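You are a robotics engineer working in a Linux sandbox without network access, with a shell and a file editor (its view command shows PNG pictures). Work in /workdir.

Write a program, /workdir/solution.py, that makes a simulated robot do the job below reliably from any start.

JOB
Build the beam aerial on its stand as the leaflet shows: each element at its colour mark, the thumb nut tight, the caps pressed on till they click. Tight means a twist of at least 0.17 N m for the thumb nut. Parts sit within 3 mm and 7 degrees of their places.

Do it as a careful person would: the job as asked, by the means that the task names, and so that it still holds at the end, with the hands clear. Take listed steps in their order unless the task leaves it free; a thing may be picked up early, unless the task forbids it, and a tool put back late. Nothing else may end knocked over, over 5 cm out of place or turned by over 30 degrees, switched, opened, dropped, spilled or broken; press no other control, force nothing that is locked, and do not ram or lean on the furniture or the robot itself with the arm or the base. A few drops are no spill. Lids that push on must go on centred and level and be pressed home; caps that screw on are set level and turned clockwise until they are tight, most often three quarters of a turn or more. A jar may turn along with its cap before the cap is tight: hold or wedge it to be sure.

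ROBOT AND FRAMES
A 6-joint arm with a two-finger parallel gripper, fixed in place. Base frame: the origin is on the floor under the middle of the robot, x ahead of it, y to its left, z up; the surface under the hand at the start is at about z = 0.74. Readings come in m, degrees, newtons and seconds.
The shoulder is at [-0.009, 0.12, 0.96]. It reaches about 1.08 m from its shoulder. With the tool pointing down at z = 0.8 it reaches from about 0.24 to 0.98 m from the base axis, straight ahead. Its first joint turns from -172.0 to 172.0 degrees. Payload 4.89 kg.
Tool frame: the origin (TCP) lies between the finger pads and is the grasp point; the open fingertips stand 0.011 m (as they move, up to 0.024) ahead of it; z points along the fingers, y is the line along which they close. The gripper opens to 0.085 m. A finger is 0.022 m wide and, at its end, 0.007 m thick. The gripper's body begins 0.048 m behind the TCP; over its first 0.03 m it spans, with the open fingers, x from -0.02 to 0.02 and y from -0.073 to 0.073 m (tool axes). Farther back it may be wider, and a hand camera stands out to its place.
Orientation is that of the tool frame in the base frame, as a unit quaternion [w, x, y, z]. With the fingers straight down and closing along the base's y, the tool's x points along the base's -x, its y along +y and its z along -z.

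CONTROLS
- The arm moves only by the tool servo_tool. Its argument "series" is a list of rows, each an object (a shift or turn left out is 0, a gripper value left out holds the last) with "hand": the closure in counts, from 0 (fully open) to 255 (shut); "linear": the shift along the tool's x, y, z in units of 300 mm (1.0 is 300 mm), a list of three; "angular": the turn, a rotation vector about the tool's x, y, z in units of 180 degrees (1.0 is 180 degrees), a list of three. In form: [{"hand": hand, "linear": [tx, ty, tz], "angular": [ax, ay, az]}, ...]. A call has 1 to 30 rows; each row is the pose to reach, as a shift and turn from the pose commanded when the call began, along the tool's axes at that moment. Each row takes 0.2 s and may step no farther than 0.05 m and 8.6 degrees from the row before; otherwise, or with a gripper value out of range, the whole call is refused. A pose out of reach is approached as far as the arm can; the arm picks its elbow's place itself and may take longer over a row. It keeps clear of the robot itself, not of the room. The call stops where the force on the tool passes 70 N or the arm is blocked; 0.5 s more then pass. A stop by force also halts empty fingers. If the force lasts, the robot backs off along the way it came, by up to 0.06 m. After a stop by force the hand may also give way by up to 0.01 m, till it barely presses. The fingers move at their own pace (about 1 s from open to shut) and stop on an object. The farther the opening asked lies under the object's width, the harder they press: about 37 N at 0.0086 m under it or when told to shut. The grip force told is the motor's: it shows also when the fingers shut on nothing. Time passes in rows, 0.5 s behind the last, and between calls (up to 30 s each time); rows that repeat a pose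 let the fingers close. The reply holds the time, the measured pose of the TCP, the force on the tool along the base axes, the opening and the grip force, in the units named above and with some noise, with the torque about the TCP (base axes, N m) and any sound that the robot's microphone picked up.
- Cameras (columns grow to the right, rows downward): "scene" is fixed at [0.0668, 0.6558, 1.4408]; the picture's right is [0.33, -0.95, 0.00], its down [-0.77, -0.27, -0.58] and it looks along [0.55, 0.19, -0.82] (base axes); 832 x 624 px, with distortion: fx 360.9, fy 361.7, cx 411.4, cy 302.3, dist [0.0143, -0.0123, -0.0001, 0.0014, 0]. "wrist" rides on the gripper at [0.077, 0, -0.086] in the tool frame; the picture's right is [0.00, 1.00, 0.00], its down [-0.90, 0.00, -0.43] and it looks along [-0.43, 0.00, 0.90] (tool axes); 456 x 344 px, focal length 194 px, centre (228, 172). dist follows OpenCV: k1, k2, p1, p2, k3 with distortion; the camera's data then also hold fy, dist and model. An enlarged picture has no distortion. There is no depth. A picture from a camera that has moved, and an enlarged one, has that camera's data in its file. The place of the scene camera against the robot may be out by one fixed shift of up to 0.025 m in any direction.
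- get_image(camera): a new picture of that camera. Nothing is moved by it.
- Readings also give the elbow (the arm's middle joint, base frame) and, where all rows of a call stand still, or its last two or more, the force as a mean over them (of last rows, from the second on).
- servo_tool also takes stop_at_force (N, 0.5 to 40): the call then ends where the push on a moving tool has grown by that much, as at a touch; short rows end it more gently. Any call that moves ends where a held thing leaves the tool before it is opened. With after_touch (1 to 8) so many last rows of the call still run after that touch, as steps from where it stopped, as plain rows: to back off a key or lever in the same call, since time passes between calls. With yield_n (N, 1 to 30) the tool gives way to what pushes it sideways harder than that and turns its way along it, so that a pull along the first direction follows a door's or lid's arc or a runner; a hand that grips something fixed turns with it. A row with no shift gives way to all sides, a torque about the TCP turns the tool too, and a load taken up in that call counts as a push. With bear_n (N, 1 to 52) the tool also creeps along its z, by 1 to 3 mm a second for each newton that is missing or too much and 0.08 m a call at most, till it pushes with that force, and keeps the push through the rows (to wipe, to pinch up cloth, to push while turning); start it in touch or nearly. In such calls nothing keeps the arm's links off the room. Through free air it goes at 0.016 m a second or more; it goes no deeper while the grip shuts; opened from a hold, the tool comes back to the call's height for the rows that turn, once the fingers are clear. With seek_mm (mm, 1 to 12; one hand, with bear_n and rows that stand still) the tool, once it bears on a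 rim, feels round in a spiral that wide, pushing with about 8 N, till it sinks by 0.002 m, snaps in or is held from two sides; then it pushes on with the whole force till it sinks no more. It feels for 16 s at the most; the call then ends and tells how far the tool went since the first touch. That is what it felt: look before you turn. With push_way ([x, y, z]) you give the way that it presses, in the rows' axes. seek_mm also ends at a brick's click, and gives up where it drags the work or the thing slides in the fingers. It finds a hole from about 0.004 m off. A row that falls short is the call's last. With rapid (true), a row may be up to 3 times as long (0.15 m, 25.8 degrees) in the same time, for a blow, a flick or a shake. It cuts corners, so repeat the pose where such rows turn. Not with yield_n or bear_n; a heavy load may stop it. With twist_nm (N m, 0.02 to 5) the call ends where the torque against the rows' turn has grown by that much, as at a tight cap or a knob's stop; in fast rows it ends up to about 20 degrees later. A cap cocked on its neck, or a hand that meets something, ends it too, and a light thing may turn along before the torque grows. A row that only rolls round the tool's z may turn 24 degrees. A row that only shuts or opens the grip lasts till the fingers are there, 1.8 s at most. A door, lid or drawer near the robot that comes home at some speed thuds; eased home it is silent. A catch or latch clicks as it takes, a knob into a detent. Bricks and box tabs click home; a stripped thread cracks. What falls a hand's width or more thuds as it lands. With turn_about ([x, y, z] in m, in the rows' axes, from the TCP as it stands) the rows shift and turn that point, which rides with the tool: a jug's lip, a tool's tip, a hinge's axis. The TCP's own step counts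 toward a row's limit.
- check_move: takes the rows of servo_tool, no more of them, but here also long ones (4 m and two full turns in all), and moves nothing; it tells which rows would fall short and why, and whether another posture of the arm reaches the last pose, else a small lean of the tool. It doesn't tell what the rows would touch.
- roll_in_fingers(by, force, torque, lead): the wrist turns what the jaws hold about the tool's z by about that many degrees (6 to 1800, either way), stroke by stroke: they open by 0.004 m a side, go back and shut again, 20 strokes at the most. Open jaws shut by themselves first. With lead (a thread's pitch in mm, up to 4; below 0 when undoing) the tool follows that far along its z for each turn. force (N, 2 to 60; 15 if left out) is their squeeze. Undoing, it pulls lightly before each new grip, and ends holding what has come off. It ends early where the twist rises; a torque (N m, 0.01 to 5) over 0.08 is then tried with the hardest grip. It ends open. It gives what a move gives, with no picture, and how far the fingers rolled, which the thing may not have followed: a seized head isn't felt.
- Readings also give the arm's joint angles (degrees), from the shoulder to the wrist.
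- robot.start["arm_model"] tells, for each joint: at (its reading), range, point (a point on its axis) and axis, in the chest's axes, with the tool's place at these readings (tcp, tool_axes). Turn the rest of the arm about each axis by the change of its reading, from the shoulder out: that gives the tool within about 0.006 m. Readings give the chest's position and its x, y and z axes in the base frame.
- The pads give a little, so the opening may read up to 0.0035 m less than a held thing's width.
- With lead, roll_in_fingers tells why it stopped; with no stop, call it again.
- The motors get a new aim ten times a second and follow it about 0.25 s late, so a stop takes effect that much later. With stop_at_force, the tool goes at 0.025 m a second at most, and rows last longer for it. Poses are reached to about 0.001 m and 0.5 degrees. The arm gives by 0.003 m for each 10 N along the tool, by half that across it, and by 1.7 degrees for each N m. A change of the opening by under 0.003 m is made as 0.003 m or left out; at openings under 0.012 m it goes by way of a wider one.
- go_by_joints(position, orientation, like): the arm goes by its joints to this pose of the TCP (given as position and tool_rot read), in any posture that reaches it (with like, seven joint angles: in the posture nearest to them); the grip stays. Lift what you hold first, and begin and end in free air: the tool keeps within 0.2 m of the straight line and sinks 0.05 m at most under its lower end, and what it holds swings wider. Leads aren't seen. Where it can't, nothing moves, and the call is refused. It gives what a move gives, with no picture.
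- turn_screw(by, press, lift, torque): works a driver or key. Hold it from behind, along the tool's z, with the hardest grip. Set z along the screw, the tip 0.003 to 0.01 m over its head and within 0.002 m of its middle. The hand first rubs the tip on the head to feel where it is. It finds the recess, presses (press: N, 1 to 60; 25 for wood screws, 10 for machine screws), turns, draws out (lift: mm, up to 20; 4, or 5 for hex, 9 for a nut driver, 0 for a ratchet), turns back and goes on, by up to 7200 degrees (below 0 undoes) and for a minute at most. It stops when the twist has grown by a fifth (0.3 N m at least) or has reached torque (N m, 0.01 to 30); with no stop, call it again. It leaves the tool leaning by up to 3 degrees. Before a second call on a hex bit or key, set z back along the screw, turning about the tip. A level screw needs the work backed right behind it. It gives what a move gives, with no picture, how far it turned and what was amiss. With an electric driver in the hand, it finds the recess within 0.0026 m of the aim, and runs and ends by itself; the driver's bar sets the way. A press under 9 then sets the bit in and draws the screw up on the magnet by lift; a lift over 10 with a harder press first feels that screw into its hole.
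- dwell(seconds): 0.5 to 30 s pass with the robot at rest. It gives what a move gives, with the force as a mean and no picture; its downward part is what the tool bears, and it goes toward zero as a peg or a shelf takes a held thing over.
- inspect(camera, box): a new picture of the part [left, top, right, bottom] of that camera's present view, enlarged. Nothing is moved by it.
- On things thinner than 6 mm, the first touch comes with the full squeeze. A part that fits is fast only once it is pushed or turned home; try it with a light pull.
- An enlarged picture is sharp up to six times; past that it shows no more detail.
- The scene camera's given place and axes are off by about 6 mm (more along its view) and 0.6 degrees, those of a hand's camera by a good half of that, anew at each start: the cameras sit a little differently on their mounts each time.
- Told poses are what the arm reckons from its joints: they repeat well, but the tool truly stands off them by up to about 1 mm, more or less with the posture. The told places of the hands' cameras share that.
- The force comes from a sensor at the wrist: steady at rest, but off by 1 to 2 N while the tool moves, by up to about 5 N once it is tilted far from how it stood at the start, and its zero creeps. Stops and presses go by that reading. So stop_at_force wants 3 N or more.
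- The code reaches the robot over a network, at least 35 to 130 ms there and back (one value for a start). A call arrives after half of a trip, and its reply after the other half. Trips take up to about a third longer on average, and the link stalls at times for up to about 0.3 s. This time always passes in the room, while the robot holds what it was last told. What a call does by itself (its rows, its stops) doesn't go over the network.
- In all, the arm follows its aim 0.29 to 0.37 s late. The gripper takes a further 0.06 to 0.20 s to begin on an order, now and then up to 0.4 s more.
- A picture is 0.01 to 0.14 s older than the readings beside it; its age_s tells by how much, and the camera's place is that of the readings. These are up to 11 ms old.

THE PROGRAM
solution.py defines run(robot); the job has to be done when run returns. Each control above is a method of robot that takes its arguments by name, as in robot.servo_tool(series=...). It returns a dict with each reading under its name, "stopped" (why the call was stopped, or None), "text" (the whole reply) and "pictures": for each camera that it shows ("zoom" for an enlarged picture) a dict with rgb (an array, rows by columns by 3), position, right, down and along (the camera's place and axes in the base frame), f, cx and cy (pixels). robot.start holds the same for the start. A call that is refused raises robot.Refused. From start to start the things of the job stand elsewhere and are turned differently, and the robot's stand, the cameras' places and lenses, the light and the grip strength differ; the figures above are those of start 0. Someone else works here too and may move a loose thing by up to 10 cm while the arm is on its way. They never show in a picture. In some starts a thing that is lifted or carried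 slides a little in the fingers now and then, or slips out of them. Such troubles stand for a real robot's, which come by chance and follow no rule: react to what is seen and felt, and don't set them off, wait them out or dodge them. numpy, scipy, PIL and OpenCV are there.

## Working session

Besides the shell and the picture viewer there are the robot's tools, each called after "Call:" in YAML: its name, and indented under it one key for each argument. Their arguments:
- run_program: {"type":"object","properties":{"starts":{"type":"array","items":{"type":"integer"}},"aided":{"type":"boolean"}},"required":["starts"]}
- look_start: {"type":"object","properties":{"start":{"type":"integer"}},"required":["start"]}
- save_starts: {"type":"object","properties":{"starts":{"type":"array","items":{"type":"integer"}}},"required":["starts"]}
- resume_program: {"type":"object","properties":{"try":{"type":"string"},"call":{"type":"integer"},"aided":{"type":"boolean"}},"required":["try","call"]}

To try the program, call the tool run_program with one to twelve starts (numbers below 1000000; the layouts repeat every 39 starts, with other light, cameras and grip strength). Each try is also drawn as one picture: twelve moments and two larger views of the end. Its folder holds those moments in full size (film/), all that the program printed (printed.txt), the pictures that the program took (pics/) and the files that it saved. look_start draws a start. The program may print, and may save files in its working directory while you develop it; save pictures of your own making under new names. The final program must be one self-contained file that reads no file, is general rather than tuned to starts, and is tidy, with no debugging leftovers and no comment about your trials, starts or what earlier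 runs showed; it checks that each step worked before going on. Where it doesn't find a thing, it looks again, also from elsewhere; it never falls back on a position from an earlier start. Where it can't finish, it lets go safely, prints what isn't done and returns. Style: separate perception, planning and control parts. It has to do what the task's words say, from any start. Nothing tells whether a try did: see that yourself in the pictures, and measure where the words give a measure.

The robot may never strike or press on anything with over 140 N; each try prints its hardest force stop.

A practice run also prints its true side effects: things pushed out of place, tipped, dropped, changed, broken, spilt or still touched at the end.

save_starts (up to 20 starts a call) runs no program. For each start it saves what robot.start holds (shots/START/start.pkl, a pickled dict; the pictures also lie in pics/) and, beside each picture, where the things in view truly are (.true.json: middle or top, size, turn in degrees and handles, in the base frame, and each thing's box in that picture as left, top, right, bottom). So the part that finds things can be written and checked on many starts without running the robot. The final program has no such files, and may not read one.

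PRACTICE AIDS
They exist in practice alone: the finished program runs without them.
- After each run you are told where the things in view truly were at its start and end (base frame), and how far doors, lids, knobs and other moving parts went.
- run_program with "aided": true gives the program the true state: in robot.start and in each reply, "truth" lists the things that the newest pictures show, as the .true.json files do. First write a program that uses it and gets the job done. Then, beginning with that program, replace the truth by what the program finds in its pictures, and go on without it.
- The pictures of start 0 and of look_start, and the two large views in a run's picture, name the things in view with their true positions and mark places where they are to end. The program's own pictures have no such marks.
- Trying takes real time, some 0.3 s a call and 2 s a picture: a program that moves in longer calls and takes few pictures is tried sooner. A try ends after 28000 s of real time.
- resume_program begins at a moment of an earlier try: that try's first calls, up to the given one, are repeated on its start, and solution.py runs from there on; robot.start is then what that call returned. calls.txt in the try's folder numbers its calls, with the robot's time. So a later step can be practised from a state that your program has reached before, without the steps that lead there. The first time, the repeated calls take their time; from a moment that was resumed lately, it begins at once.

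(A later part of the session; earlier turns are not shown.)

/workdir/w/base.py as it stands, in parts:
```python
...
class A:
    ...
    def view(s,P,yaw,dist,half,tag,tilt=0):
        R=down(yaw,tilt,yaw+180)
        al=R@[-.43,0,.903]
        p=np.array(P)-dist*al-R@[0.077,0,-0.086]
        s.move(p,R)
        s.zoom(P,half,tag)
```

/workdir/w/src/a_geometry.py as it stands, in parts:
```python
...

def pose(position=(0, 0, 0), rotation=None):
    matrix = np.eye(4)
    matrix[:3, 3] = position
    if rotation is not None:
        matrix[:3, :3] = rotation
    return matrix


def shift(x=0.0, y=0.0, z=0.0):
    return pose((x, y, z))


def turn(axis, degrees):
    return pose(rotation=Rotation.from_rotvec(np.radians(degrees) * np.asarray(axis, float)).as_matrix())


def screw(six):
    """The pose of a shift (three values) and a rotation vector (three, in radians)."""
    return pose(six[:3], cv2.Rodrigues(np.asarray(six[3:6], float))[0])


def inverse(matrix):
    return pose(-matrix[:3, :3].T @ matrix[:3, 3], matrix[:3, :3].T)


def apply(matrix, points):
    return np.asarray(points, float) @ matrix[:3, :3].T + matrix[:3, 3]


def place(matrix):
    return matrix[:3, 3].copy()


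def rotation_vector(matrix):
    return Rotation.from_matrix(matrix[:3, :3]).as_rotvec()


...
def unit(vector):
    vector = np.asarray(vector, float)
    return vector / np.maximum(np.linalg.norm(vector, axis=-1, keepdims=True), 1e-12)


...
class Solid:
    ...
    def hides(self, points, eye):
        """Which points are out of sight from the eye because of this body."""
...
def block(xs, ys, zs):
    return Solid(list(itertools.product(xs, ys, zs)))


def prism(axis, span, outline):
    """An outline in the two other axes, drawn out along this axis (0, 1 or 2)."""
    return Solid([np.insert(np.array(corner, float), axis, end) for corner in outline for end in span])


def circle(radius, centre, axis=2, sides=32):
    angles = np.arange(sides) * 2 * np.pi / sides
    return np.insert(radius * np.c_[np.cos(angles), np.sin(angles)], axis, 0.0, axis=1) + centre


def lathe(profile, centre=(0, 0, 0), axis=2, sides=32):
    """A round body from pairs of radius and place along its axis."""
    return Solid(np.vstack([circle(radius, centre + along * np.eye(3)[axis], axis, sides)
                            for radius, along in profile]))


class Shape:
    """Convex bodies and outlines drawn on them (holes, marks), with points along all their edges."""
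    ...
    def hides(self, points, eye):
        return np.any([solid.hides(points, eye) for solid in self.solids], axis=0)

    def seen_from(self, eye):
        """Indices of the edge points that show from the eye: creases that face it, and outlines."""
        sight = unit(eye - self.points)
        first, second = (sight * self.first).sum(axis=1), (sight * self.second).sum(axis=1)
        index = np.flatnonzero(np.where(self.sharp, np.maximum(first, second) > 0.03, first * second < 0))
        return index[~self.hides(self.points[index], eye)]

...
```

Call:
run_program:
  starts: [0,39,78]
  aided: true

```text
start 0: the program ran to its end; ended at 132 s after 135 calls; force stops 0; side effects: none; picture: runs/007_start0/film.png
truly, at the start (base frame, m): aerial boom middle [0.381, 0.453, 0.764], turned -12.0 degrees; element saddle middle [0.447, 0.61, 0.75], turned -107.0 degrees; red element middle [0.232, 0.765, 0.747], turned -44.0 degrees; element saddle middle [0.822, 0.306, 0.75], turned 130.0 degrees; gold element middle [0.151, 0.869, 0.747], turned 105.0 degrees; element saddle middle [0.65, 0.289, 0.75], turned -33.0 degrees; green element middle [0.31, 0.684, 0.747], turned -79.0 degrees; element saddle middle [0.646, 0.128, 0.75], turned -49.0 degrees; blue element middle [0.11, 0.71, 0.747], turned -48.0 degrees; element saddle middle [0.698, 0.535, 0.75], turned -68.0 degrees; purple element middle [0.185, 0.6, 0.747], turned -73.0 degrees; thumb nut middle [0.549, 0.302, 0.747], turned 133.0 degrees; keeper cap middle [0.584, 0.487, 0.748], turned -60.0 degrees; keeper cap middle [0.681, 0.476, 0.748], turned -75.0 degrees; keeper cap middle [0.712, 0.293, 0.748], turned 145.0 degrees; keeper cap middle [0.856, 0.441,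 0.748], turned 91.0 degrees
truly, at the end (base frame, m): aerial boom middle [0.381, 0.453, 0.764], turned -12.0 degrees; element saddle middle [0.447, 0.61, 0.75], turned -107.0 degrees; red element middle [0.232, 0.765, 0.747], turned -44.0 degrees; element saddle middle [0.822, 0.306, 0.75], turned 130.0 degrees; gold element middle [0.151, 0.869, 0.747], turned 105.0 degrees; element saddle middle [0.65, 0.289, 0.75], turned -33.0 degrees; green element middle [0.31, 0.684, 0.747], turned -79.0 degrees; element saddle middle [0.646, 0.128, 0.75], turned -49.0 degrees; blue element middle [0.11, 0.71, 0.747], turned -48.0 degrees; element saddle middle [0.698, 0.535, 0.75], turned -68.0 degrees; purple element middle [0.185, 0.6, 0.747], turned -73.0 degrees; thumb nut middle [0.549, 0.302, 0.747], turned 133.0 degrees; keeper cap middle [0.584, 0.487, 0.748], turned -60.0 degrees; keeper cap middle [0.681, 0.476, 0.748], turned -75.0 degrees; keeper cap middle [0.712, 0.293, 0.748], turned 145.0 degrees; keeper cap middle [0.856, 0.441, 0.748], turned 91.0 degrees
s own real 0.3
move [0.5814 0.4831 0.8336] [0.5814, 0.483, 0.8335] None real 0.3 []
zoom cap [203, 153, 251, 190] 9.30 times; it has an f, cx and cy of its own real 0.3
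move [0.5856 0.4826 0.8336] [0.586, 0.4825, 0.8333] None real 0.3 []
zoom cap [203, 154, 252, 191] 9.30 times; it has an f, cx and cy of its own real 0.2
move [0.541  0.4207 0.8302] [0.5406, 0.4207, 0.8305] None real 0.4 []
zoom cap [207, 155, 249, 187] 10.75 times; it has an f, cx and cy of its own real 0.2
move [0.5062 0.4733 0.8302] [0.506, 0.4743, 0.8302] None real 0.3 []
zoom cap [206, 156, 248, 187] 10.86 times; it has an f, cx and cy of its own real 0.4
move [0.5177 0.53   0.8302] [0.518, 0.5294, 0.8311] None real 0.3 []
zoom cap [207, 155, 249, 187] 10.75 times; it has an f, cx and cy of its own real 0.2
move [0.518  0.5294 0.9311] [0.518, 0.5291, 0.9298] None real 0.2 []
move [0.72 0.2  0.85] [0.7198, 0.1994, 0.8505] None real 0.4 []
zoom finger [136, 148, 319, 286] 2.49 times; it has an f, cx and cy of its own real 0.2
zoom finger [171, 175, 284, 260] 4.03 times; it has an f, cx and cy of its own real 0.2
zoom finger [174, 177, 281, 258] 4.25 times; it has an f, cx and cy of its own real 0.2
zoom finger [174, 177, 281, 258] 4.25 times; it has an f, cx and cy of its own real 0.2
zoom finger [174, 177, 281, 258] 4.25 times; it has an f, cx and cy of its own real 0.3
move [0.4  0.45 0.97] [0.3982, 0.4486, 0.9695] None real 0.4 []
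move [0.1806 0.5984 0.8326] [0.1802, 0.5985, 0.8348] None real 0.3 []
zoom el [193, 146, 260, 196] 6.80 times; it has an f, cx and cy of its own real 0.3
move [0.1826 0.5959 0.8326] [0.183, 0.5963, 0.8322] None real 0.3 []
zoom el [193, 146, 261, 197] 6.70 times; it has an f, cx and cy of its own real 0.2
move [0.1864 0.5955 0.8326] [0.1857, 0.595, 0.8325] None real 0.3 []
zoom el [192, 146, 260, 197] 6.70 times; it has an f, cx and cy of its own real 0.2
move [0.1891 0.5976 0.8326] [0.1897, 0.5974, 0.833] None real 0.3 []
zoom el [194, 147, 262, 198] 6.70 times; it has an f, cx and cy of its own real 0.2
move [0.1864 0.5955 0.8326] [0.1853, 0.5961, 0.8329] None real 0.3 []
zoom el [146, 109, 308, 232] 2.80 times; it has an f, cx and cy of its own real 0.3
move [0.203  0.5411 0.8193] [0.2043, 0.5411, 0.8191] None real 0.3 []
zoom el [196, 148, 260, 196] 7.12 times; it has an f, cx and cy of its own real 0.2
move [0.1454 0.5528 0.8193] [0.145, 0.5528, 0.8193] None real 0.4 []
zoom el [150, 113, 304, 229] 2.96 times; it has an f, cx and cy of its own real 0.2

start 39: the program ran to its end; ended at 132 s after 135 calls; force stops 0; side effects: none; picture: runs/007_start39/film.png
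truly, at the start (base frame, m): aerial boom middle [0.381, 0.453, 0.764], turned -12.0 degrees; element saddle middle [0.447, 0.61, 0.75], turned -107.0 degrees; red element middle [0.232, 0.765, 0.747], turned -44.0 degrees; element saddle middle [0.822, 0.306, 0.75], turned 130.0 degrees; gold element middle [0.151, 0.869, 0.747], turned 105.0 degrees; element saddle middle [0.65, 0.289, 0.75], turned -33.0 degrees; green element middle [0.31, 0.684, 0.747], turned -79.0 degrees; element saddle middle [0.646, 0.128, 0.75], turned -49.0 degrees; blue element middle [0.11, 0.71, 0.747], turned -48.0 degrees; element saddle middle [0.698, 0.535, 0.75], turned -68.0 degrees; purple element middle [0.185, 0.6, 0.747], turned -73.0 degrees; thumb nut middle [0.549, 0.302, 0.747], turned 133.0 degrees; keeper cap middle [0.584, 0.487, 0.748], turned -60.0 degrees; keeper cap middle [0.681, 0.476, 0.748], turned -75.0 degrees; keeper cap middle [0.712, 0.293, 0.748], turned 145.0 degrees; keeper cap middle [0.856, 0.441, 0.748], turned 91.0 degrees
truly, at the end (base frame, m): aerial boom middle [0.381, 0.453, 0.764], turned -12.0 degrees; element saddle middle [0.447, 0.61, 0.75], turned -107.0 degrees; red element middle [0.232, 0.765, 0.747], turned -44.0 degrees; element saddle middle [0.822, 0.306, 0.75], turned 130.0 degrees; gold element middle [0.151, 0.869, 0.747], turned 105.0 degrees; element saddle middle [0.65, 0.289, 0.75], turned -33.0 degrees; green element middle [0.31, 0.684, 0.747], turned -79.0 degrees; element saddle middle [0.646, 0.128, 0.75], turned -49.0 degrees; blue element middle [0.11, 0.71, 0.747], turned -48.0 degrees; element saddle middle [0.698, 0.535, 0.75], turned -68.0 degrees; purple element middle [0.185, 0.6, 0.747], turned -73.0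 degrees; thumb nut middle [0.549, 0.302, 0.747], turned 133.0 degrees; keeper cap middle [0.584, 0.487, 0.748], turned -60.0 degrees; keeper cap middle [0.681, 0.476, 0.748], turned -75.0 degrees; keeper cap middle [0.712, 0.293, 0.748], turned 145.0 degrees; keeper cap middle [0.856, 0.441, 0.748], turned 91.0 degrees
real 0.2
move [0.5814 0.4831 0.8336] [0.5817, 0.4834, 0.8333] None real 0.3 []
zoom cap [203, 153, 252, 190] 9.30 times; it has an f, cx and cy of its own real 0.4
move [0.5856 0.4826 0.8336] [0.5852, 0.4822, 0.8335] None real 0.5 []
zoom cap [203, 153, 251, 190] 9.30 times; it has an f, cx and cy of its own real 0.2
move [0.541  0.4207 0.8302] [0.5409, 0.4206, 0.8299] None real 0.4 []
zoom cap [206, 156, 248, 188] 10.75 times; it has an f, cx and cy of its own real 0.2
move [0.5062 0.4733 0.8302] [0.5061, 0.4736, 0.8308] None real 0.3 []
zoom cap [207, 155, 249, 187] 10.75 times; it has an f, cx and cy of its own real 0.4
move [0.5177 0.53   0.8302] [0.5181, 0.5301, 0.8309] None real 0.3 []
zoom cap [206, 155, 248, 187] 10.75 times; it has an f, cx and cy of its own real 0.2
move [0.5181 0.5301 0.9309] [0.5186, 0.5294, 0.9298] None real 0.2 []
move [0.72 0.2  0.85] [0.7183, 0.1987, 0.8498] None real 0.4 []
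zoom finger [136, 148, 319, 286] 2.49 times; it has an f, cx and cy of its own real 0.2
zoom finger [171, 175, 284, 260] 4.03 times; it has an f, cx and cy of its own real 0.2
zoom finger [174, 177, 281, 258] 4.25 times; it has an f, cx and cy of its own real 0.2
zoom finger [174, 177, 281, 258] 4.25 times; it has an f, cx and cy of its own real 0.1
zoom finger [174, 177, 281, 258] 4.25 times; it has an f, cx and cy of its own real 0.3
move [0.4  0.45 0.97] [0.399, 0.4497, 0.9689] None real 0.4 []
move [0.1806 0.5984 0.8326] [0.1794, 0.5995, 0.8352] None real 0.4 []
zoom el [192, 146, 259, 197] 6.74 times; it has an f, cx and cy of its own real 0.4
move [0.1826 0.5959 0.8326] [0.183, 0.5957, 0.8326] None real 0.3 []
zoom el [194, 146, 261, 197] 6.74 times; it has an f, cx and cy of its own real 0.2
move [0.1864 0.5955 0.8326] [0.1863, 0.5951, 0.8325] None real 0.3 []
zoom el [193, 147, 261, 198] 6.70 times; it has an f, cx and cy of its own real 0.2
move [0.1891 0.5976 0.8326] [0.189, 0.5977, 0.8323] None real 0.3 []
zoom el [194, 146, 261, 197] 6.74 times; it has an f, cx and cy of its own real 0.2
move [0.1864 0.5955 0.8326] [0.1865, 0.5961, 0.8325] None real 0.3 []
zoom el [147, 110, 309, 233] 2.80 times; it has an f, cx and cy of its own real 0.4
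move [0.203  0.5411 0.8193] [0.2028, 0.5406, 0.8199] None real 0.3 []
zoom el [195, 147, 259, 195] 7.12 times; it has an f, cx and cy of its own real 0.2
move [0.1454 0.5528 0.8193] [0.1458, 0.5528, 0.8189] None real 0.4 []
zoom el [151, 113, 305, 230] 2.94 times; it has an f, cx and cy of its own real 0.2

start 78: the program ran to its end; ended at 134 s after 135 calls; force stops 0; side effects: none; picture: runs/007_start78/film.png
truly, at the start (base frame, m): aerial boom middle [0.381, 0.453, 0.764], turned -12.0 degrees; element saddle middle [0.447, 0.61, 0.75], turned -107.0 degrees; red element middle [0.232, 0.765, 0.747], turned -44.0 degrees; element saddle middle [0.822, 0.306, 0.75], turned 130.0 degrees; gold element middle [0.151, 0.869, 0.747], turned 105.0 degrees; element saddle middle [0.65, 0.289, 0.75], turned -33.0 degrees; green element middle [0.31, 0.684, 0.747], turned -79.0 degrees; element saddle middle [0.646, 0.128, 0.75], turned -49.0 degrees; blue element middle [0.11, 0.71, 0.747], turned -48.0 degrees; element saddle middle [0.698, 0.535, 0.75], turned -68.0 degrees; purple element middle [0.184, 0.6, 0.747], turned -73.0 degrees; thumb nut middle [0.549, 0.302, 0.747], turned 133.0 degrees; keeper cap middle [0.584, 0.487, 0.748], turned -60.0 degrees; keeper cap middle [0.68, 0.476, 0.748], turned -75.0 degrees; keeper cap middle [0.711, 0.293, 0.748], turned 145.0 degrees; keeper cap middle [0.856, 0.441, 0.748], turned 91.0 degrees
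truly, at the end (base frame, m): aerial boom middle [0.381, 0.453, 0.764], turned -12.0 degrees; element saddle middle [0.447, 0.61, 0.75], turned -107.0 degrees; red element middle [0.232, 0.765, 0.747], turned -44.0 degrees; element saddle middle [0.822, 0.306, 0.75], turned 130.0 degrees; gold element middle [0.151, 0.869, 0.747], turned 105.0 degrees; element saddle middle [0.65, 0.289, 0.75], turned -33.0 degrees; green element middle [0.31, 0.684, 0.747], turned -79.0 degrees; element saddle middle [0.646, 0.128, 0.75], turned -49.0 degrees; blue element middle [0.11, 0.71, 0.747], turned -48.0 degrees; element saddle middle [0.698, 0.535, 0.75], turned -68.0 degrees; purple element middle [0.184, 0.6, 0.747], turned -73.0 degrees; thumb nut middle [0.549, 0.302, 0.747], turned 133.0 degrees; keeper cap middle [0.584, 0.487, 0.748], turned -60.0 degrees; keeper cap middle [0.68, 0.476, 0.748], turned -75.0 degrees; keeper cap middle [0.711, 0.293, 0.748], turned 145.0 degrees; keeper cap middle [0.856, 0.441, 0.748], turned 91.0 degrees
own real 0.2
move [0.5814 0.4831 0.8336] [0.5819, 0.4831, 0.8333] None real 0.3 []
zoom cap [204, 153, 253, 190] 9.30 times; it has an f, cx and cy of its own real 0.2
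move [0.5856 0.4826 0.8336] [0.5855, 0.4827, 0.8336] None real 0.3 []
zoom cap [203, 153, 252, 189] 9.30 times; it has an f, cx and cy of its own real 0.4
move [0.541  0.4207 0.8302] [0.5413, 0.4202, 0.8308] None real 0.4 []
zoom cap [207, 156, 249, 187] 10.86 times; it has an f, cx and cy of its own real 0.2
move [0.5062 0.4733 0.8302] [0.5052, 0.4733, 0.83] None real 0.3 []
zoom cap [206, 156, 248, 188] 10.75 times; it has an f, cx and cy of its own real 0.2
move [0.5177 0.53   0.8302] [0.5184, 0.5303, 0.8303] None real 0.3 []
zoom cap [206, 155, 248, 187] 10.75 times; it has an f, cx and cy of its own real 0.4
move [0.5184 0.5303 0.9303] [0.5189, 0.53, 0.9298] None real 0.2 []
move [0.72 0.2  0.85] [0.7201, 0.2002, 0.8488] None real 0.4 []
zoom finger [136, 148, 319, 286] 2.49 times; it has an f, cx and cy of its own real 0.2
zoom finger [171, 175, 284, 260] 4.03 times; it has an f, cx and cy of its own real 0.4
zoom finger [174, 177, 281, 258] 4.25 times; it has an f, cx and cy of its own real 0.2
zoom finger [174, 177, 281, 258] 4.25 times; it has an f, cx and cy of its own real 0.2
zoom finger [174, 177, 281, 258] 4.25 times; it has an f, cx and cy of its own real 0.2
move [0.4  0.45 0.97] [0.3996, 0.45, 0.9699] None real 0.4 []
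move [0.1806 0.5984 0.8326] [0.1798, 0.5994, 0.8353] None real 0.6 []
zoom el [193, 146, 259, 196] 6.88 times; it has an f, cx and cy of its own real 0.2
move [0.1826 0.5959 0.8326] [0.1825, 0.5952, 0.8313] None real 0.3 []
zoom el [194, 147, 261, 198] 6.74 times; it has an f, cx and cy of its own real 0.2
move [0.1864 0.5955 0.8326] [0.1866, 0.5967, 0.8331] None real 0.3 []
zoom el [194, 145, 262, 196] 6.70 times; it has an f, cx and cy of its own real 0.2
move [0.1891 0.5976 0.8326] [0.1888, 0.5972, 0.833] None real 0.3 []
zoom el [193, 146, 261, 197] 6.70 times; it has an f, cx and cy of its own real 0.4
move [0.1864 0.5955 0.8326] [0.1865, 0.5954, 0.8322] None real 0.3 []
zoom el [146, 110, 309, 233] 2.80 times; it has an f, cx and cy of its own real 0.2
move [0.203  0.5411 0.8193] [0.2029, 0.5412, 0.8197] None real 0.3 []
zoom el [196, 147, 260, 195] 7.12 times; it has an f, cx and cy of its own real 0.2
move [0.1454 0.5528 0.8193] [0.1456, 0.5519, 0.8189] None real 0.4 []
zoom el [151, 114, 305, 230] 2.96 times; it has an f, cx and cy of its own real 0.2
```

```bash
cd /workdir; cat > w/src/c_fit.py <<'EOF'


# =============================================================================
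# Perception 1: pictures, and fitting a known shape to the edges in them
# =============================================================================

class View:
    """A picture with its camera; `correction` is the camera's true pose in its told frame."""

    def __init__(self, picture, correction=np.eye(4)):
        self.rgb = np.ascontiguousarray(picture["rgb"])
        self.focal = float(picture["f"])
        self.centre = np.array([picture["cx"], picture["cy"]], float) - 0.5
        self.size = np.array(self.rgb.shape[1::-1])
        left, _, right = np.linalg.svd(np.array([picture["right"], picture["down"], picture["along"]]).T)
        self.told = pose(picture["position"], left @ right)
        self.pose = self.told @ correction
        self._slopes = {}

    @property
    def eye(self):
        return place(self.pose)

    def pixels(self, in_camera):
        return in_camera[..., :2] / np.maximum(in_camera[..., 2:], 1e-3) * self.focal + self.centre

    def project(self, points):
        return self.pixels(apply(inverse(self.pose), points))

    def covers(self, pixels, border=0.0):
        return ((pixels >= border) & (pixels <= self.size - 1 - border)).all(axis=-1)

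    def on_level(self, pixels, height):
        """Where the rays of these pixels meet the level plane at this height."""
        flat = (np.asarray(pixels, float) - self.centre) / self.focal
        rays = np.concatenate([flat, np.ones_like(flat[..., :1])], axis=-1) @ self.pose[:3, :3].T
        return self.eye + rays * (height - self.eye[2]) / np.minimum(rays[..., 2:], -1e-3)

    def slopes(self, blur):
        """Colour gradients (along columns, along rows), evened out between dark and bright parts."""
        if blur not in self._slopes:
            smooth = cv2.GaussianBlur(16 * np.sqrt(self.rgb.astype(np.float32) + 8), (0, 0), blur)
            self._slopes[blur] = [cv2.Sobel(smooth, cv2.CV_32F, *order, scale=blur / 8) for order in ((1, 0), (0, 1))]
        return self._slopes[blur]

    def edge_strength(self, pixels, normals, blur):
        across, down = (sample(slope, pixels) for slope in self.slopes(blur))
        along_normal = np.linalg.norm(across * normals[..., :1] + down * normals[..., 1:], axis=-1)
        along_edge = np.linalg.norm(down * normals[..., :1] - across * normals[..., 1:], axis=-1)
        return np.maximum(along_normal - 0.7 * along_edge, 0.0)


def sample(image, pixels):
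    """The image's values at an array of pixels; zero outside it."""
    flat = np.asarray(pixels, np.float32).reshape(-1, 2)
    padded = np.resize(flat, (-(-max(len(flat), 1) // 1024), 1024, 2))
    values = cv2.remap(image, padded, None, cv2.INTER_LINEAR)
    return values.reshape(-1, *image.shape[2:])[:len(flat)].reshape(*np.shape(pixels)[:-1], *image.shape[2:])


@dataclass
class Sight:
    """A shape in one view. `screens` are (shape, pose) pairs that may stand before it."""
    view: View
    shape: Shape
    screens: list = field(default_factory=list)

    def edges(self, in_camera, limit=900):
        """Visible edge points of the shape, with their pixels and their normals in the picture."""
        index = self.shape.seen_from(place(inverse(in_camera)))
        points = apply(in_camera, self.shape.points[index])
        shown = (points[:, 2] > 0.02) & self.view.covers(self.view.pixels(points), 3)
        for screen, where in self.screens:
            relative = inverse(where) @ self.view.pose
            shown[shown] = ~screen.hides(apply(relative, points[shown]), place(relative))
        index, points = index[shown], points[shown]
        if len(index) > limit:
            some = np.linspace(0, len(index) - 1, limit).astype(int)
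            index, points = index[some], points[some]
        pixels = self.view.pixels(points)
        ahead = self.view.pixels(points + 0.1 * MM * self.shape.tangents[index] @ in_camera[:3, :3].T)
        return self.shape.points[index], pixels, unit(ahead - pixels)[:, ::-1] * (1, -1)

    def match(self, in_camera, reach):
        """For each visible edge point, the likeliest picture edge within `reach` pixels across it."""
        points, pixels, normals = self.edges(in_camera)
        steps = np.arange(-np.ceil(reach) - 1, np.ceil(reach) + 1.1, 0.5)
        spots = pixels[:, None] + steps[:, None] * normals[:, None]
        strength = self.view.edge_strength(spots, normals[:, None], 1.0)
        middle = strength[:, 1:-1]
        peaks = np.where((middle >= strength[:, :-2]) & (middle > strength[:, 2:]), middle, 0.0)
        liking = np.sqrt(np.minimum(peaks, 30.0)) * np.exp(-0.5 * (steps[1:-1] / (0.7 * reach)) ** 2)
        rows, best = np.arange(len(points)), liking.argmax(axis=1)
        before, top, after = (strength[rows, best + k] for k in range(3))
        offsets = steps[best + 1] + 0.25 * (before - after) / np.minimum(before - 2 * top + after, -1e-6)
        trust = np.clip((peaks[rows, best] - 2.0) / 6.0, 0.0, 1.0)
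        offsets = np.where(trust > 0, offsets, 0.0)
        return points, pixels + offsets[:, None] * normals, normals, trust


def fit_edges(sights, poses_in_camera, guess, leeway, reaches=(8, 5, 3, 2, 2)):
    """Adjusts parameters till the shapes' edges lie on the pictures' edges.

    `poses_in_camera` turns the parameters into one pose for each sight, and `leeway` tells how far
    each of them is expected to stray from the guess. Gives the parameters, and for each sight the
    share of its edge points that the picture bears out.
    """
    guess, leeway = np.array(guess, float), np.array(leeway, float)
    values, matches = guess.copy(), []

    def misses(trial):
        return [((sight.view.pixels(apply(where, points)) - targets) * normals).sum(axis=1)
                for sight, where, (points, targets, normals, _) in zip(sights, poses_in_camera(trial), matches)]

    for reach in reaches:
        matches = [sight.match(where, reach) for sight, where in zip(sights, poses_in_camera(values))]
        trust = np.concatenate([match[3] for match in matches])
        miss = np.concatenate(misses(values))
        slope = np.array([np.concatenate(misses(values + 1e-5 * axis)) - miss for axis in np.eye(len(values))]).T / 1e-5
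        step = np.zeros(len(values))
        for softness in (0.6, 0.4, 0.3, 0.3):
            weight = 0.05 * trust / (1 + ((miss + slope @ step) / (softness * reach)) ** 2) ** 2
            normal = slope.T @ (slope * weight[:, None]) + np.diag(leeway ** -2)
            step = -np.linalg.solve(normal, slope.T @ (weight * miss) + (values - guess) / leeway ** 2)
        values = values + step
    support = [float(np.mean(match[3] * (np.abs(miss) < 1.3))) if len(miss) > 10 else 0.0
               for match, miss in zip(matches, misses(values))]
    return values, support


def search_edges(sight, poses, moves, blur=2.0):
    """The best of these poses, each tried with all these shifts (base frame), and its edge score."""
    best = (-1.0, None)
    to_camera = inverse(sight.view.pose)
    for where in poses:
        points, _, normals = sight.edges(to_camera @ where, 250)
        if len(points) < 10:
            continue
        pixels = sight.view.pixels(apply(to_camera @ where, points) + (moves @ to_camera[:3, :3].T)[:, None])
        strength = sight.view.edge_strength(pixels, normals, blur)
        scores = (strength / (strength + 8.0)).mean(axis=1)
        if scores.max() > best[0]:
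            best = (float(scores.max()), pose(moves[scores.argmax()]) @ where)
    return best[1], best[0]


def grid(reach, step, first=X, second=Y):
    """Shifts that fill a square in the plane of two directions."""
    line = np.arange(-round(reach / step), round(reach / step) + 1) * step
    return (line[:, None, None] * first + line[None, :, None] * second).reshape(-1, 3)
EOF
cat > w/dims.py <<'EOF'
for f in ('a_geometry','c_fit'): exec(open(f'/workdir/w/src/{f}.py').read())
import pickle,sys
from scipy.spatial import cKDTree
def overlay(v,shape,T,sc=2,screens=()):
    im=cv2.resize(v.rgb[:,:,::-1],None,fx=sc,fy=sc,interpolation=cv2.INTER_CUBIC)
    s=Sight(v,shape,list(screens)); C=inverse(v.pose)@T
    pts,tg,n,tr=s.match(C,2); px=v.pixels(apply(C,pts)); m=np.abs(((px-tg)*n).sum(1))
    for u,ok in zip(px,(tr>0.3)&(m<1.3)): cv2.circle(im,tuple(np.round((u+0.5)*sc-0.5).astype(int).tolist()),1,(0,255,0) if ok else (0,0,255),-1)
    return im
def tile(ims,n,name='w/v.png'):
    ims=list(ims)
    while len(ims)%n: ims.append(np.zeros_like(ims[0]))
    cv2.imwrite(name,np.vstack([np.hstack(ims[i:i+n]) for i in range(0,len(ims),n)]))
def stand(d):
    g=type('D',(),d)
    S=[block((-g.px,g.px),(-g.py,g.py),(0,g.pz)),lathe([(g.post,g.pz),(g.post,g.h0)]),block((-g.hx,g.hx),(-g.hy,g.hy),(g.h0,g.h1)),
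       lathe([(g.sr,g.h1),(g.sr,g.st-g.sc),(g.sr2,g.st)],sides=24),lathe([(g.lr,g.h1),(g.lr,g.lt-g.lc),(g.lr2,g.lt)],(g.lx,0,0),sides=24)]
    for s in (1,-1): S.append(prism(0,(-g.wx,g.wx),[(s*g.wi,g.h1),(s*g.wo,g.h1),(s*g.wo,g.wt),(s*g.wi2,g.wt),(s*g.wi,g.wt-g.wc)]))
    O=[(circle(g.scr,(a*g.sx,b*g.sy,g.pz+0.3)),Z) for a in (1,-1) for b in (1,-1)]
    return Shape(S,O,1.2)
D={'stand':dict(px=48,py=38,pz=5,post=13,h0=54,h1=62,hx=31,hy=16,sr=3.2,st=92,sc=1,sr2=2.3,lr=2.5,lt=71,lc=1.5,lr2=1.4,lx=22.5,wx=27,wi=10.6,wo=15.5,wt=70,wi2=12.6,wc=2,scr=4.2,sx=39,sy=29)}
def saddle(d):
    g=type('D',(),d)
    S=[block((-g.x,g.x),(-g.y,g.y),(g.z0,g.z1))]
    for s in (1,-1):
        S.append(prism(0,(-g.x,g.x),[(s*g.li,g.z0),(s*g.y,g.z0),(s*g.y,0),(s*g.li2,0),(s*g.li,g.lc)]))
        S.append(prism(1,(-g.y,g.y),[(s*g.wi,g.z1),(s*g.x,g.z1),(s*g.x,g.z2),(s*g.wi2,g.z2),(s*g.wi,g.z2-g.wc)]))
    return Shape(S,[(circle(g.r,(0,0,g.z1)),Z)],0.5)
D['saddle']=dict(x=13,y=15.5,z0=6,z1=12,z2=20,li=10.5,li2=12,lc=2,wi=7.5,wi2=9.3,wc=2,r=3)
def nut(d):
    g=type('D',(),d)
    return Shape([lathe([(g.rb,0),(g.rb,g.z0)]),lathe([(g.r,g.z0),(g.r,g.z1)])],[(circle(g.rh,(0,0,g.z1)),Z)],0.5)
D['nut']=dict(rb=7,z0=3,z1=15,r=11.2,rh=3.3)
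def cap(d):
    g=type('D',(),d)
    return Shape([lathe([(g.r,0),(g.r,g.z0),(g.r2,g.z1)])],[],0.5)
D['cap']=dict(r=8.4,z0=14,r2=6.4,z1=17)
def el(d):
    g=type('D',(),d)
    return Shape([block((-g.x,g.x),(-g.y,g.y),(0,g.z)),lathe([(g.r,-g.L),(g.r,g.L)],(0,0,g.zc),1)],[(circle(g.rh,(0,0,g.z)),Z)],0.7)
D['el']=dict(x=7,y=15,z=14,r=4,zc=7,L=70.5,rh=3)
def boom(d):
    g=type('D',(),d); xs=[g.p0,g.p1,g.p2,g.p3,g.p4]
    S=[block((g.x0,g.x1),(-g.y,g.y),(0,g.z))]+[lathe([(g.r,g.z),(g.r,g.t-g.c),(g.r2,g.t)],(x,0,0),sides=20) for x in xs]
    O=[(circle(g.h0,(0,0,g.z)),Z),(circle(g.h1,(g.lx,0,g.z)),Z)]
    O+=[([(x+a,b*g.my,g.z) for a,b in ((g.m0,1),(g.m1,1),(g.m1,-1),(g.m0,-1))],Z) for x in xs]
    return Shape(S,O,1.0)
D['boom']=dict(x0=-178,x1=160,y=10,z=20,p0=-154,p1=-87,p2=-43,p3=48,p4=137,r=2.5,t=48,c=1.5,r2=1.5,h0=3.6,h1=3,lx=22,m0=15.5,m1=20.5,my=9.5)
B=dict(stand=stand,saddle=saddle,nut=nut,cap=cap,el=el,boom=boom)
T0=dict(stand=shift(.4174,.5205,.74)@turn(Z,-44.8),saddle=shift(.65,.289,.74)@turn(Z,-33),nut=shift(.549,.302,.74),cap=shift(.584,.487,.74),el=shift(.185,.6,.74)@turn(Z,-73),boom=shift(.381,.453,.74)@turn(Z,-12)@shift(0.009))
def load(run): return pickle.load(open(f'runs/{run}/shots.pkl','rb'))
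def each_view(tag,shape,shots,corr,T,reach=0.006):
    out=[]
    for s in shots:
        if s['tag']!=tag: continue
        v=View(s['pic'],corr); si=Sight(v,shape)
        W,sc=search_edges(si,[T],grid(reach,0.0005))
        out.append((v,W,sc))
    return out
def fit_dims(tag,d,groups,free,reaches=(6,4,3,2,2),full=False):
    # groups: list of (view,T); each view has its own free 3-dof shift (+ small rotation)
    for reach in reaches:
        shape=B[tag](d); tree=cKDTree(np.c_[shape.points,shape.first*0,shape.second*0][:,:3])
        disp=[]
        for k in free:
            s2=B[tag]({**d,k:d[k]+0.02})
            key=lambda s:np.c_[s.points/MM,(s.first+s.second)*3,np.abs(s.tangents)*3]
            dd,j=cKDTree(key(s2)).query(key(shape)); e=s2.points[j]-shape.points
            e-=shape.tangents*(e*shape.tangents).sum(1,keepdims=True); e[np.linalg.norm(e,axis=1)>0.06*MM]=0
            disp.append(e/0.02)
        disp=np.array(disp); n=len(free); N=n+6*len(groups); H=np.zeros((N,N)); b=np.zeros(N); rs=[]
        for gi,g in enumerate(groups):
            v,T=g[0],g[1]; C=inverse(v.pose)@T
            pts,tg,nr,tr=Sight(v,shape,g[3] if len(g)>3 else []).match(C,reach); idx=tree.query(pts)[1]
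            res=lambda P,C:((v.pixels(apply(C,P))-tg)*nr).sum(1)
            r=res(pts,C); J=np.array([res(pts+disp[i][idx]*0.01,C)-r for i in range(n)]).reshape(n,-1).T/0.01
            J2=np.array([res(pts,C@screw(1e-5*a))-r for a in np.eye(6)]).T/1e-5
            w=tr/(1+(r/(0.4*reach))**2)**2; JJ=np.c_[J,J2]; ii=np.r_[np.arange(n),n+6*gi+np.arange(6)]
            H[np.ix_(ii,ii)]+=JJ.T@(JJ*w[:,None]); b[ii]+=JJ.T@(w*r); rs.append(np.mean(tr*(np.abs(r)<1.3)))
            pw=20/np.array([3e-4]*3+[2e-3]*3)**2; e=inverse(g[2])@T; H[ii[n:],ii[n:]]+=pw; b[ii[n:]]+=pw*np.r_[place(e),rotation_vector(e)]
        H[np.arange(n),np.arange(n)]+=50
        st=-np.linalg.solve(H,b); d={**d,**{k:round(d[k]+st[i],3) for i,k in enumerate(free)}}
        groups=[(g[0],g[1]@screw(st[n+6*i:n+6*i+6]))+tuple(g[2:]) for i,g in enumerate(groups)]
    print(tag,{k:float(round(v,2)) for k,v in d.items()},'support',np.round(np.mean(rs),2))
    return d,groups
EOF
cat > w/t2.py <<'EOF'
exec(open('/workdir/w/dims.py').read())
shots=load('007_start0')
sh=stand(D['stand'])
g=each_view('stand',sh,shots,np.eye(4),T0['stand'],0.008)
gs=[]
for v,W,sc in g:
    x,sup=fit_edges([Sight(v,sh)],lambda x:[inverse(v.pose)@W@screw(x)],np.zeros(6),[.005]*3+[.02]*3)
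    W=W@screw(x); gs.append((v,W,W)); print(np.round(place(W),4),round(sc,2),sup)
tile([overlay(v,sh,W,1.3) for v,W,_ in gs[::2][:6]],3)
EOF
python3 w/t2.py
```

```text
[0.4188 0.5224 0.7446] 0.44 [0.5476080420691531]
[0.4177 0.5225 0.7448] 0.48 [0.6230417730601923]
[0.4161 0.521  0.7446] 0.42 [0.5432780506721897]
[0.4174 0.5191 0.7445] 0.42 [0.5060268506766662]
[0.4185 0.5176 0.7451] 0.42 [0.5544103230715363]
[0.4199 0.5189 0.7444] 0.49 [0.610762395378993]
[0.4213 0.52   0.7451] 0.47 [0.5671606800757609]
[0.419  0.5175 0.7435] 0.43 [0.5594382591606151]
[0.4186 0.5194 0.7421] 0.44 [0.5329426630296181]
[0.4182 0.5207 0.7418] 0.45 [0.5565948645254772]
[0.4181 0.5212 0.7407] 0.46 [0.42779236765409756]
[0.4144 0.5229 0.744 ] 0.45 [0.5812152614288235]
[0.4176 0.5205 0.7425] 0.52 [0.5157587381618213]
```

View /workdir/w/v.png

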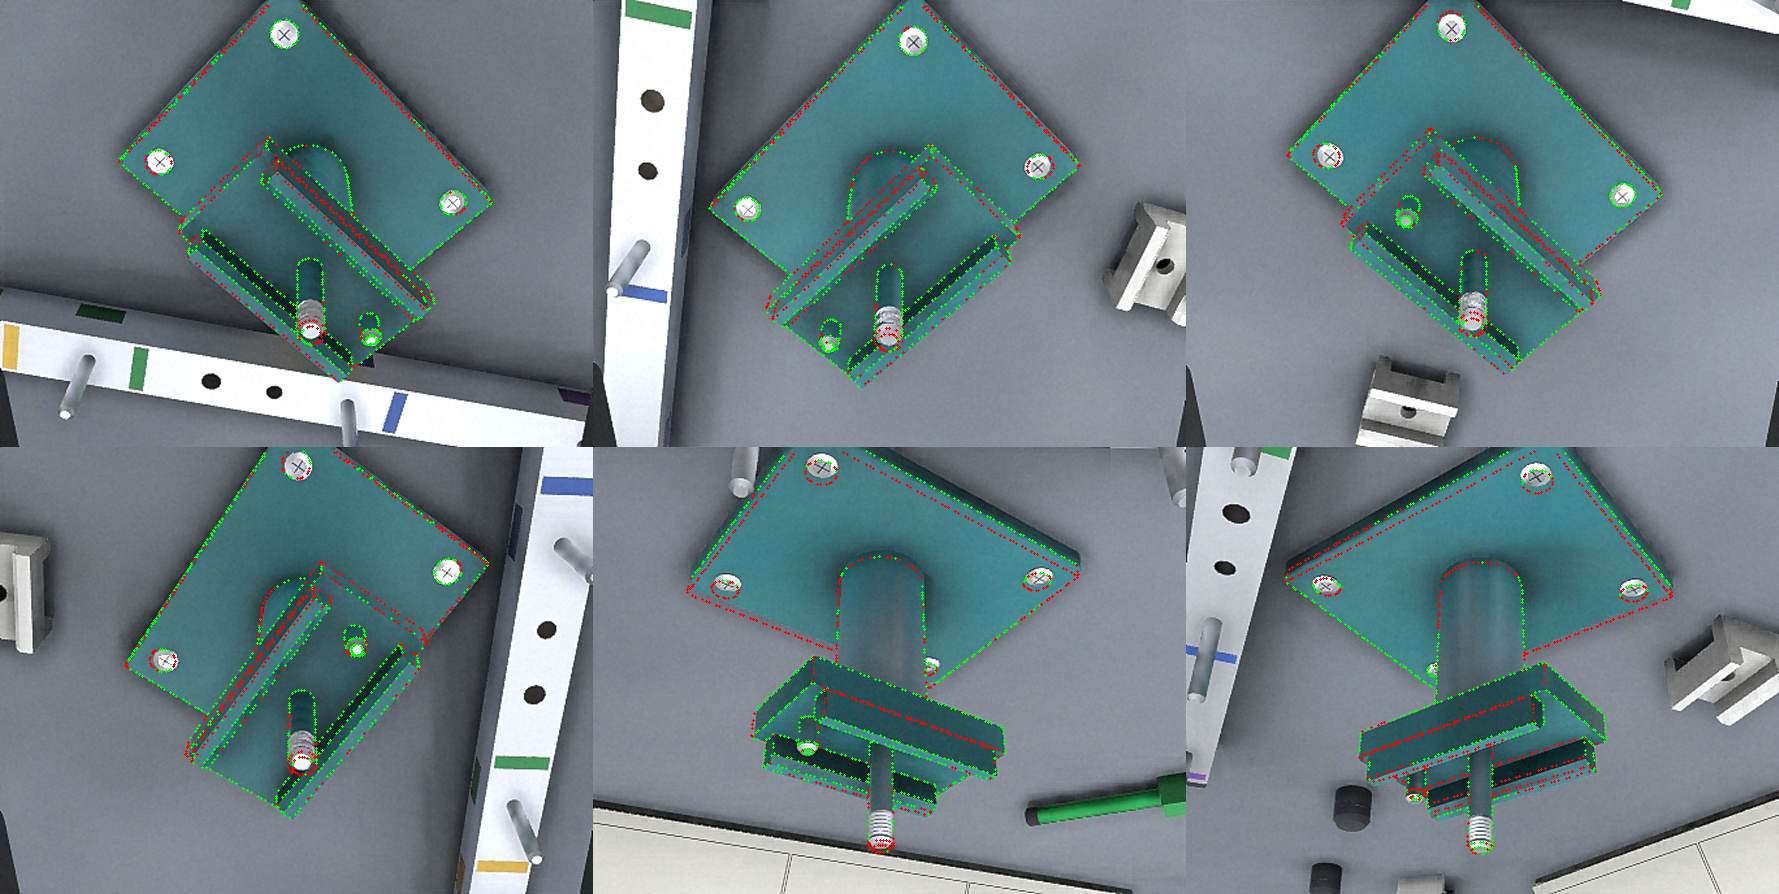

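```bash
cd /workdir; cat >> w/dims.py <<'EOF'
def joint(tag,d,free,sights,posefn,x,sig,reaches=(8,6,4,3,2,2),x0=None):
    x=np.array(x,float); x0=x.copy() if x0 is None else x0; sig=np.array(sig)
    for reach in reaches:
        shape=B[tag](d); tree=cKDTree(shape.points); disp=[]
        key=lambda s:np.c_[s.points/MM,(s.first+s.second)*3,np.abs(s.tangents)*3]
        for k in free:
            s2=B[tag]({**d,k:d[k]+0.02})
            dd,j=cKDTree(key(s2)).query(key(shape)); e=s2.points[j]-shape.points
            e-=shape.tangents*(e*shape.tangents).sum(1,keepdims=True); e[np.linalg.norm(e,axis=1)>0.06*MM]=0
            disp.append(e/0.02)
        n=len(free); N=n+len(x); H=np.zeros((N,N)); b=np.zeros(N); rs=[]; rr=[]
        Cs=posefn(x); dC=[posefn(x+1e-5*a) for a in np.eye(len(x))]
        for gi,(v,scr) in enumerate(sights):
            C=Cs[gi]; pts,tg,nr,tr=Sight(v,shape,scr).match(C,reach)
            if len(pts)<10: rs.append(0); continue
            idx=tree.query(pts)[1]
            res=lambda P,C:((v.pixels(apply(C,P))-tg)*nr).sum(1)
            r=res(pts,C); J=np.array([res(pts+disp[i][idx]*0.01,C)-r for i in range(n)]).reshape(n,len(r)).T/0.01
            J2=np.array([res(pts,c[gi])-r if not np.array_equal(c[gi],C) else 0*r for c in dC]).T/1e-5
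            w=0.05*tr/(1+(r/(0.4*reach))**2)**2; JJ=np.c_[J,J2]
            H+=JJ.T@(JJ*w[:,None]); b+=JJ.T@(w*r); rs.append(np.mean(tr*(np.abs(r)<1.3))); rr.append(np.median(np.abs(r[tr>0.5])))
        H[np.arange(N),np.arange(N)]+=np.r_[np.full(n,2.),sig**-2]; b[n:]+=(x-x0)/sig**2
        st=-np.linalg.solve(H,b); d={**d,**{k:round(d[k]+st[i],3) for i,k in enumerate(free)}}; x=x+st[n:]
    print(tag,{k:float(round(v,2)) for k,v in d.items()},'support',np.round(np.mean(rs),2),'res',np.round(np.mean(rr),2))
    return d,x,rs
EOF
cat > w/t3.py <<'EOF'
exec(open('/workdir/w/dims.py').read())
runs=['007_start0','007_start39','007_start78']
d=dict(D['stand']); 
for k in ('h0','h1','wt','lt','st'): d[k]+=2.5
d['st']-=1; d['hy']=15.5
sh=stand(d); S=[]; x=[]; sig=[]
for ri,run in enumerate(runs):
    g=each_view('stand',sh,load(run),np.eye(4),T0['stand'],0.008); gs=[]
    for v,W,sc in g:
        y,sup=fit_edges([Sight(v,sh)],lambda x:[inverse(v.pose)@W@screw(x)],np.zeros(6),[.005]*3+[.02]*3); gs.append((v,inverse(v.pose)@W@screw(y)))
    from scipy.optimize import least_squares
    def f(y):
        o=[]
        for v,C in gs:
            e=inverse(T0['stand']@screw(y[6:]))@v.told@screw(y[:6])@C; o+=list(place(e)+np.cross(rotation_vector(e),[0,0,.04]))+list(rotation_vector(e)*0.05)
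        return np.r_[o,y[9:11]]
    y=least_squares(f,np.zeros(12),loss='soft_l1',f_scale=0.001).x; print(np.round(y*1e3,1))
    x+=list(y); sig+=[.004]*3+[.01]*3+[.003]*3+[1e-4]*2+[.02]; S+=[(v,ri) for v,_ in gs]
n0=len(x); x+=[0]*6*len(S); sig+=([2e-4]*3+[3e-4]*3)*len(S)
def posefn(x): return [inverse(v.told@screw(x[12*r:12*r+6])@screw(x[n0+6*i:n0+6*i+6]))@T0['stand']@screw(x[12*r+6:12*r+12]) for i,(v,r) in enumerate(S)]
d,x,rs=joint('stand',d,[k for k in d if k not in('hy',)],[(v,[]) for v,r in S],posefn,x,sig,(8,6,6,4,4,3,3,2,2),x0=np.zeros(len(x)))
print(np.round(x[:n0].reshape(-1,12)*1e3,2)); print(np.round(x[n0:].reshape(-1,6)*1e3,2)[:13]); print(x[n0:].reshape(-1,6).std(0)*1e3)
pickle.dump((d,x[:n0]),open('w/stand.pkl','wb'))
sh=stand(d); Cs=posefn(x)
tile([overlay(v,sh,v.pose@C,1.3) for (v,r),C in list(zip(S,Cs))[1::7][:6]],3)
EOF
time python3 w/t3.py
```

```text
[ 0.7 -0.9  6.6  1.4 -4.8  2.7  1.   0.8 -3.2  0.  -0.  -3.6]
[ 0.3 -0.1  3.3  1.3 -1.6  3.6  2.1  4.4  0.6  0.  -0.  -3.2]
[ 1.8  1.   4.9  0.5 -4.2  0.2  2.1  4.1 -2.1  0.1 -0.  -5.7]
stand {'px': 48.08, 'py': 38.07, 'pz': 6.02, 'post': 12.55, 'h0': 56.36, 'h1': 64.44, 'hx': 30.1, 'hy': 15.5, 'sr': 3.02, 'st': 92.68, 'sc': 1.29, 'sr2': 2.05, 'lr': 2.44, 'lt': 73.61, 'lc': 1.57, 'lr2': 1.52, 'lx': 22.14, 'wx': 26.14, 'wi': 10.44, 'wo': 15.59, 'wt': 72.46, 'wi2': 12.23, 'wc': 2.09, 'scr': 4.06, 'sx': 38.2, 'sy': 28.15} support 0.77 res 0.27
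[[ 0.8  -0.11  7.65 -0.93 -5.31  1.5   0.83  0.82 -1.38 -0.01  0.   -2.33]
 [ 0.12 -0.74  8.11  0.5  -1.02  3.09  2.    4.12 -0.5  -0.    0.   -3.  ]
 [ 1.26  1.35  5.98 -0.84 -1.73 -3.75  1.96  4.18 -1.14  0.   -0.   -2.73]]
[[ 0.08 -0.14  0.01  0.07  0.05  0.01]
 [-0.12 -0.05  0.    0.03 -0.03  0.01]
 [ 0.03  0.04  0.01 -0.02  0.01  0.  ]
 [ 0.18 -0.03  0.01  0.01  0.09  0.  ]
 [ 0.03  0.06  0.02 -0.03  0.01 -0.01]
 [-0.11 -0.06  0.01  0.04 -0.06 -0.01]
 [ 0.14  0.08  0.01 -0.03  0.06 -0.  ]
 [-0.04 -0.16  0.02  0.07 -0.03 -0.01]
 [ 0.03 -0.08  0.02  0.03  0.01 -0.  ]
 [-0.06  0.25 -0.04 -0.12 -0.03 -0.  ]
 [-0.04 -0.01 -0.03  0.   -0.02  0.  ]
 [-0.1   0.09  0.   -0.05 -0.04  0.02]
 [-0.01  0.02 -0.02 -0.01 -0.01 -0.01]]
[0.07698404 0.08415674 0.01682848 0.04099607 0.0382337  0.00544475]
real	0m20.120s
user	0m33.878s
sys	0m1.117s
```

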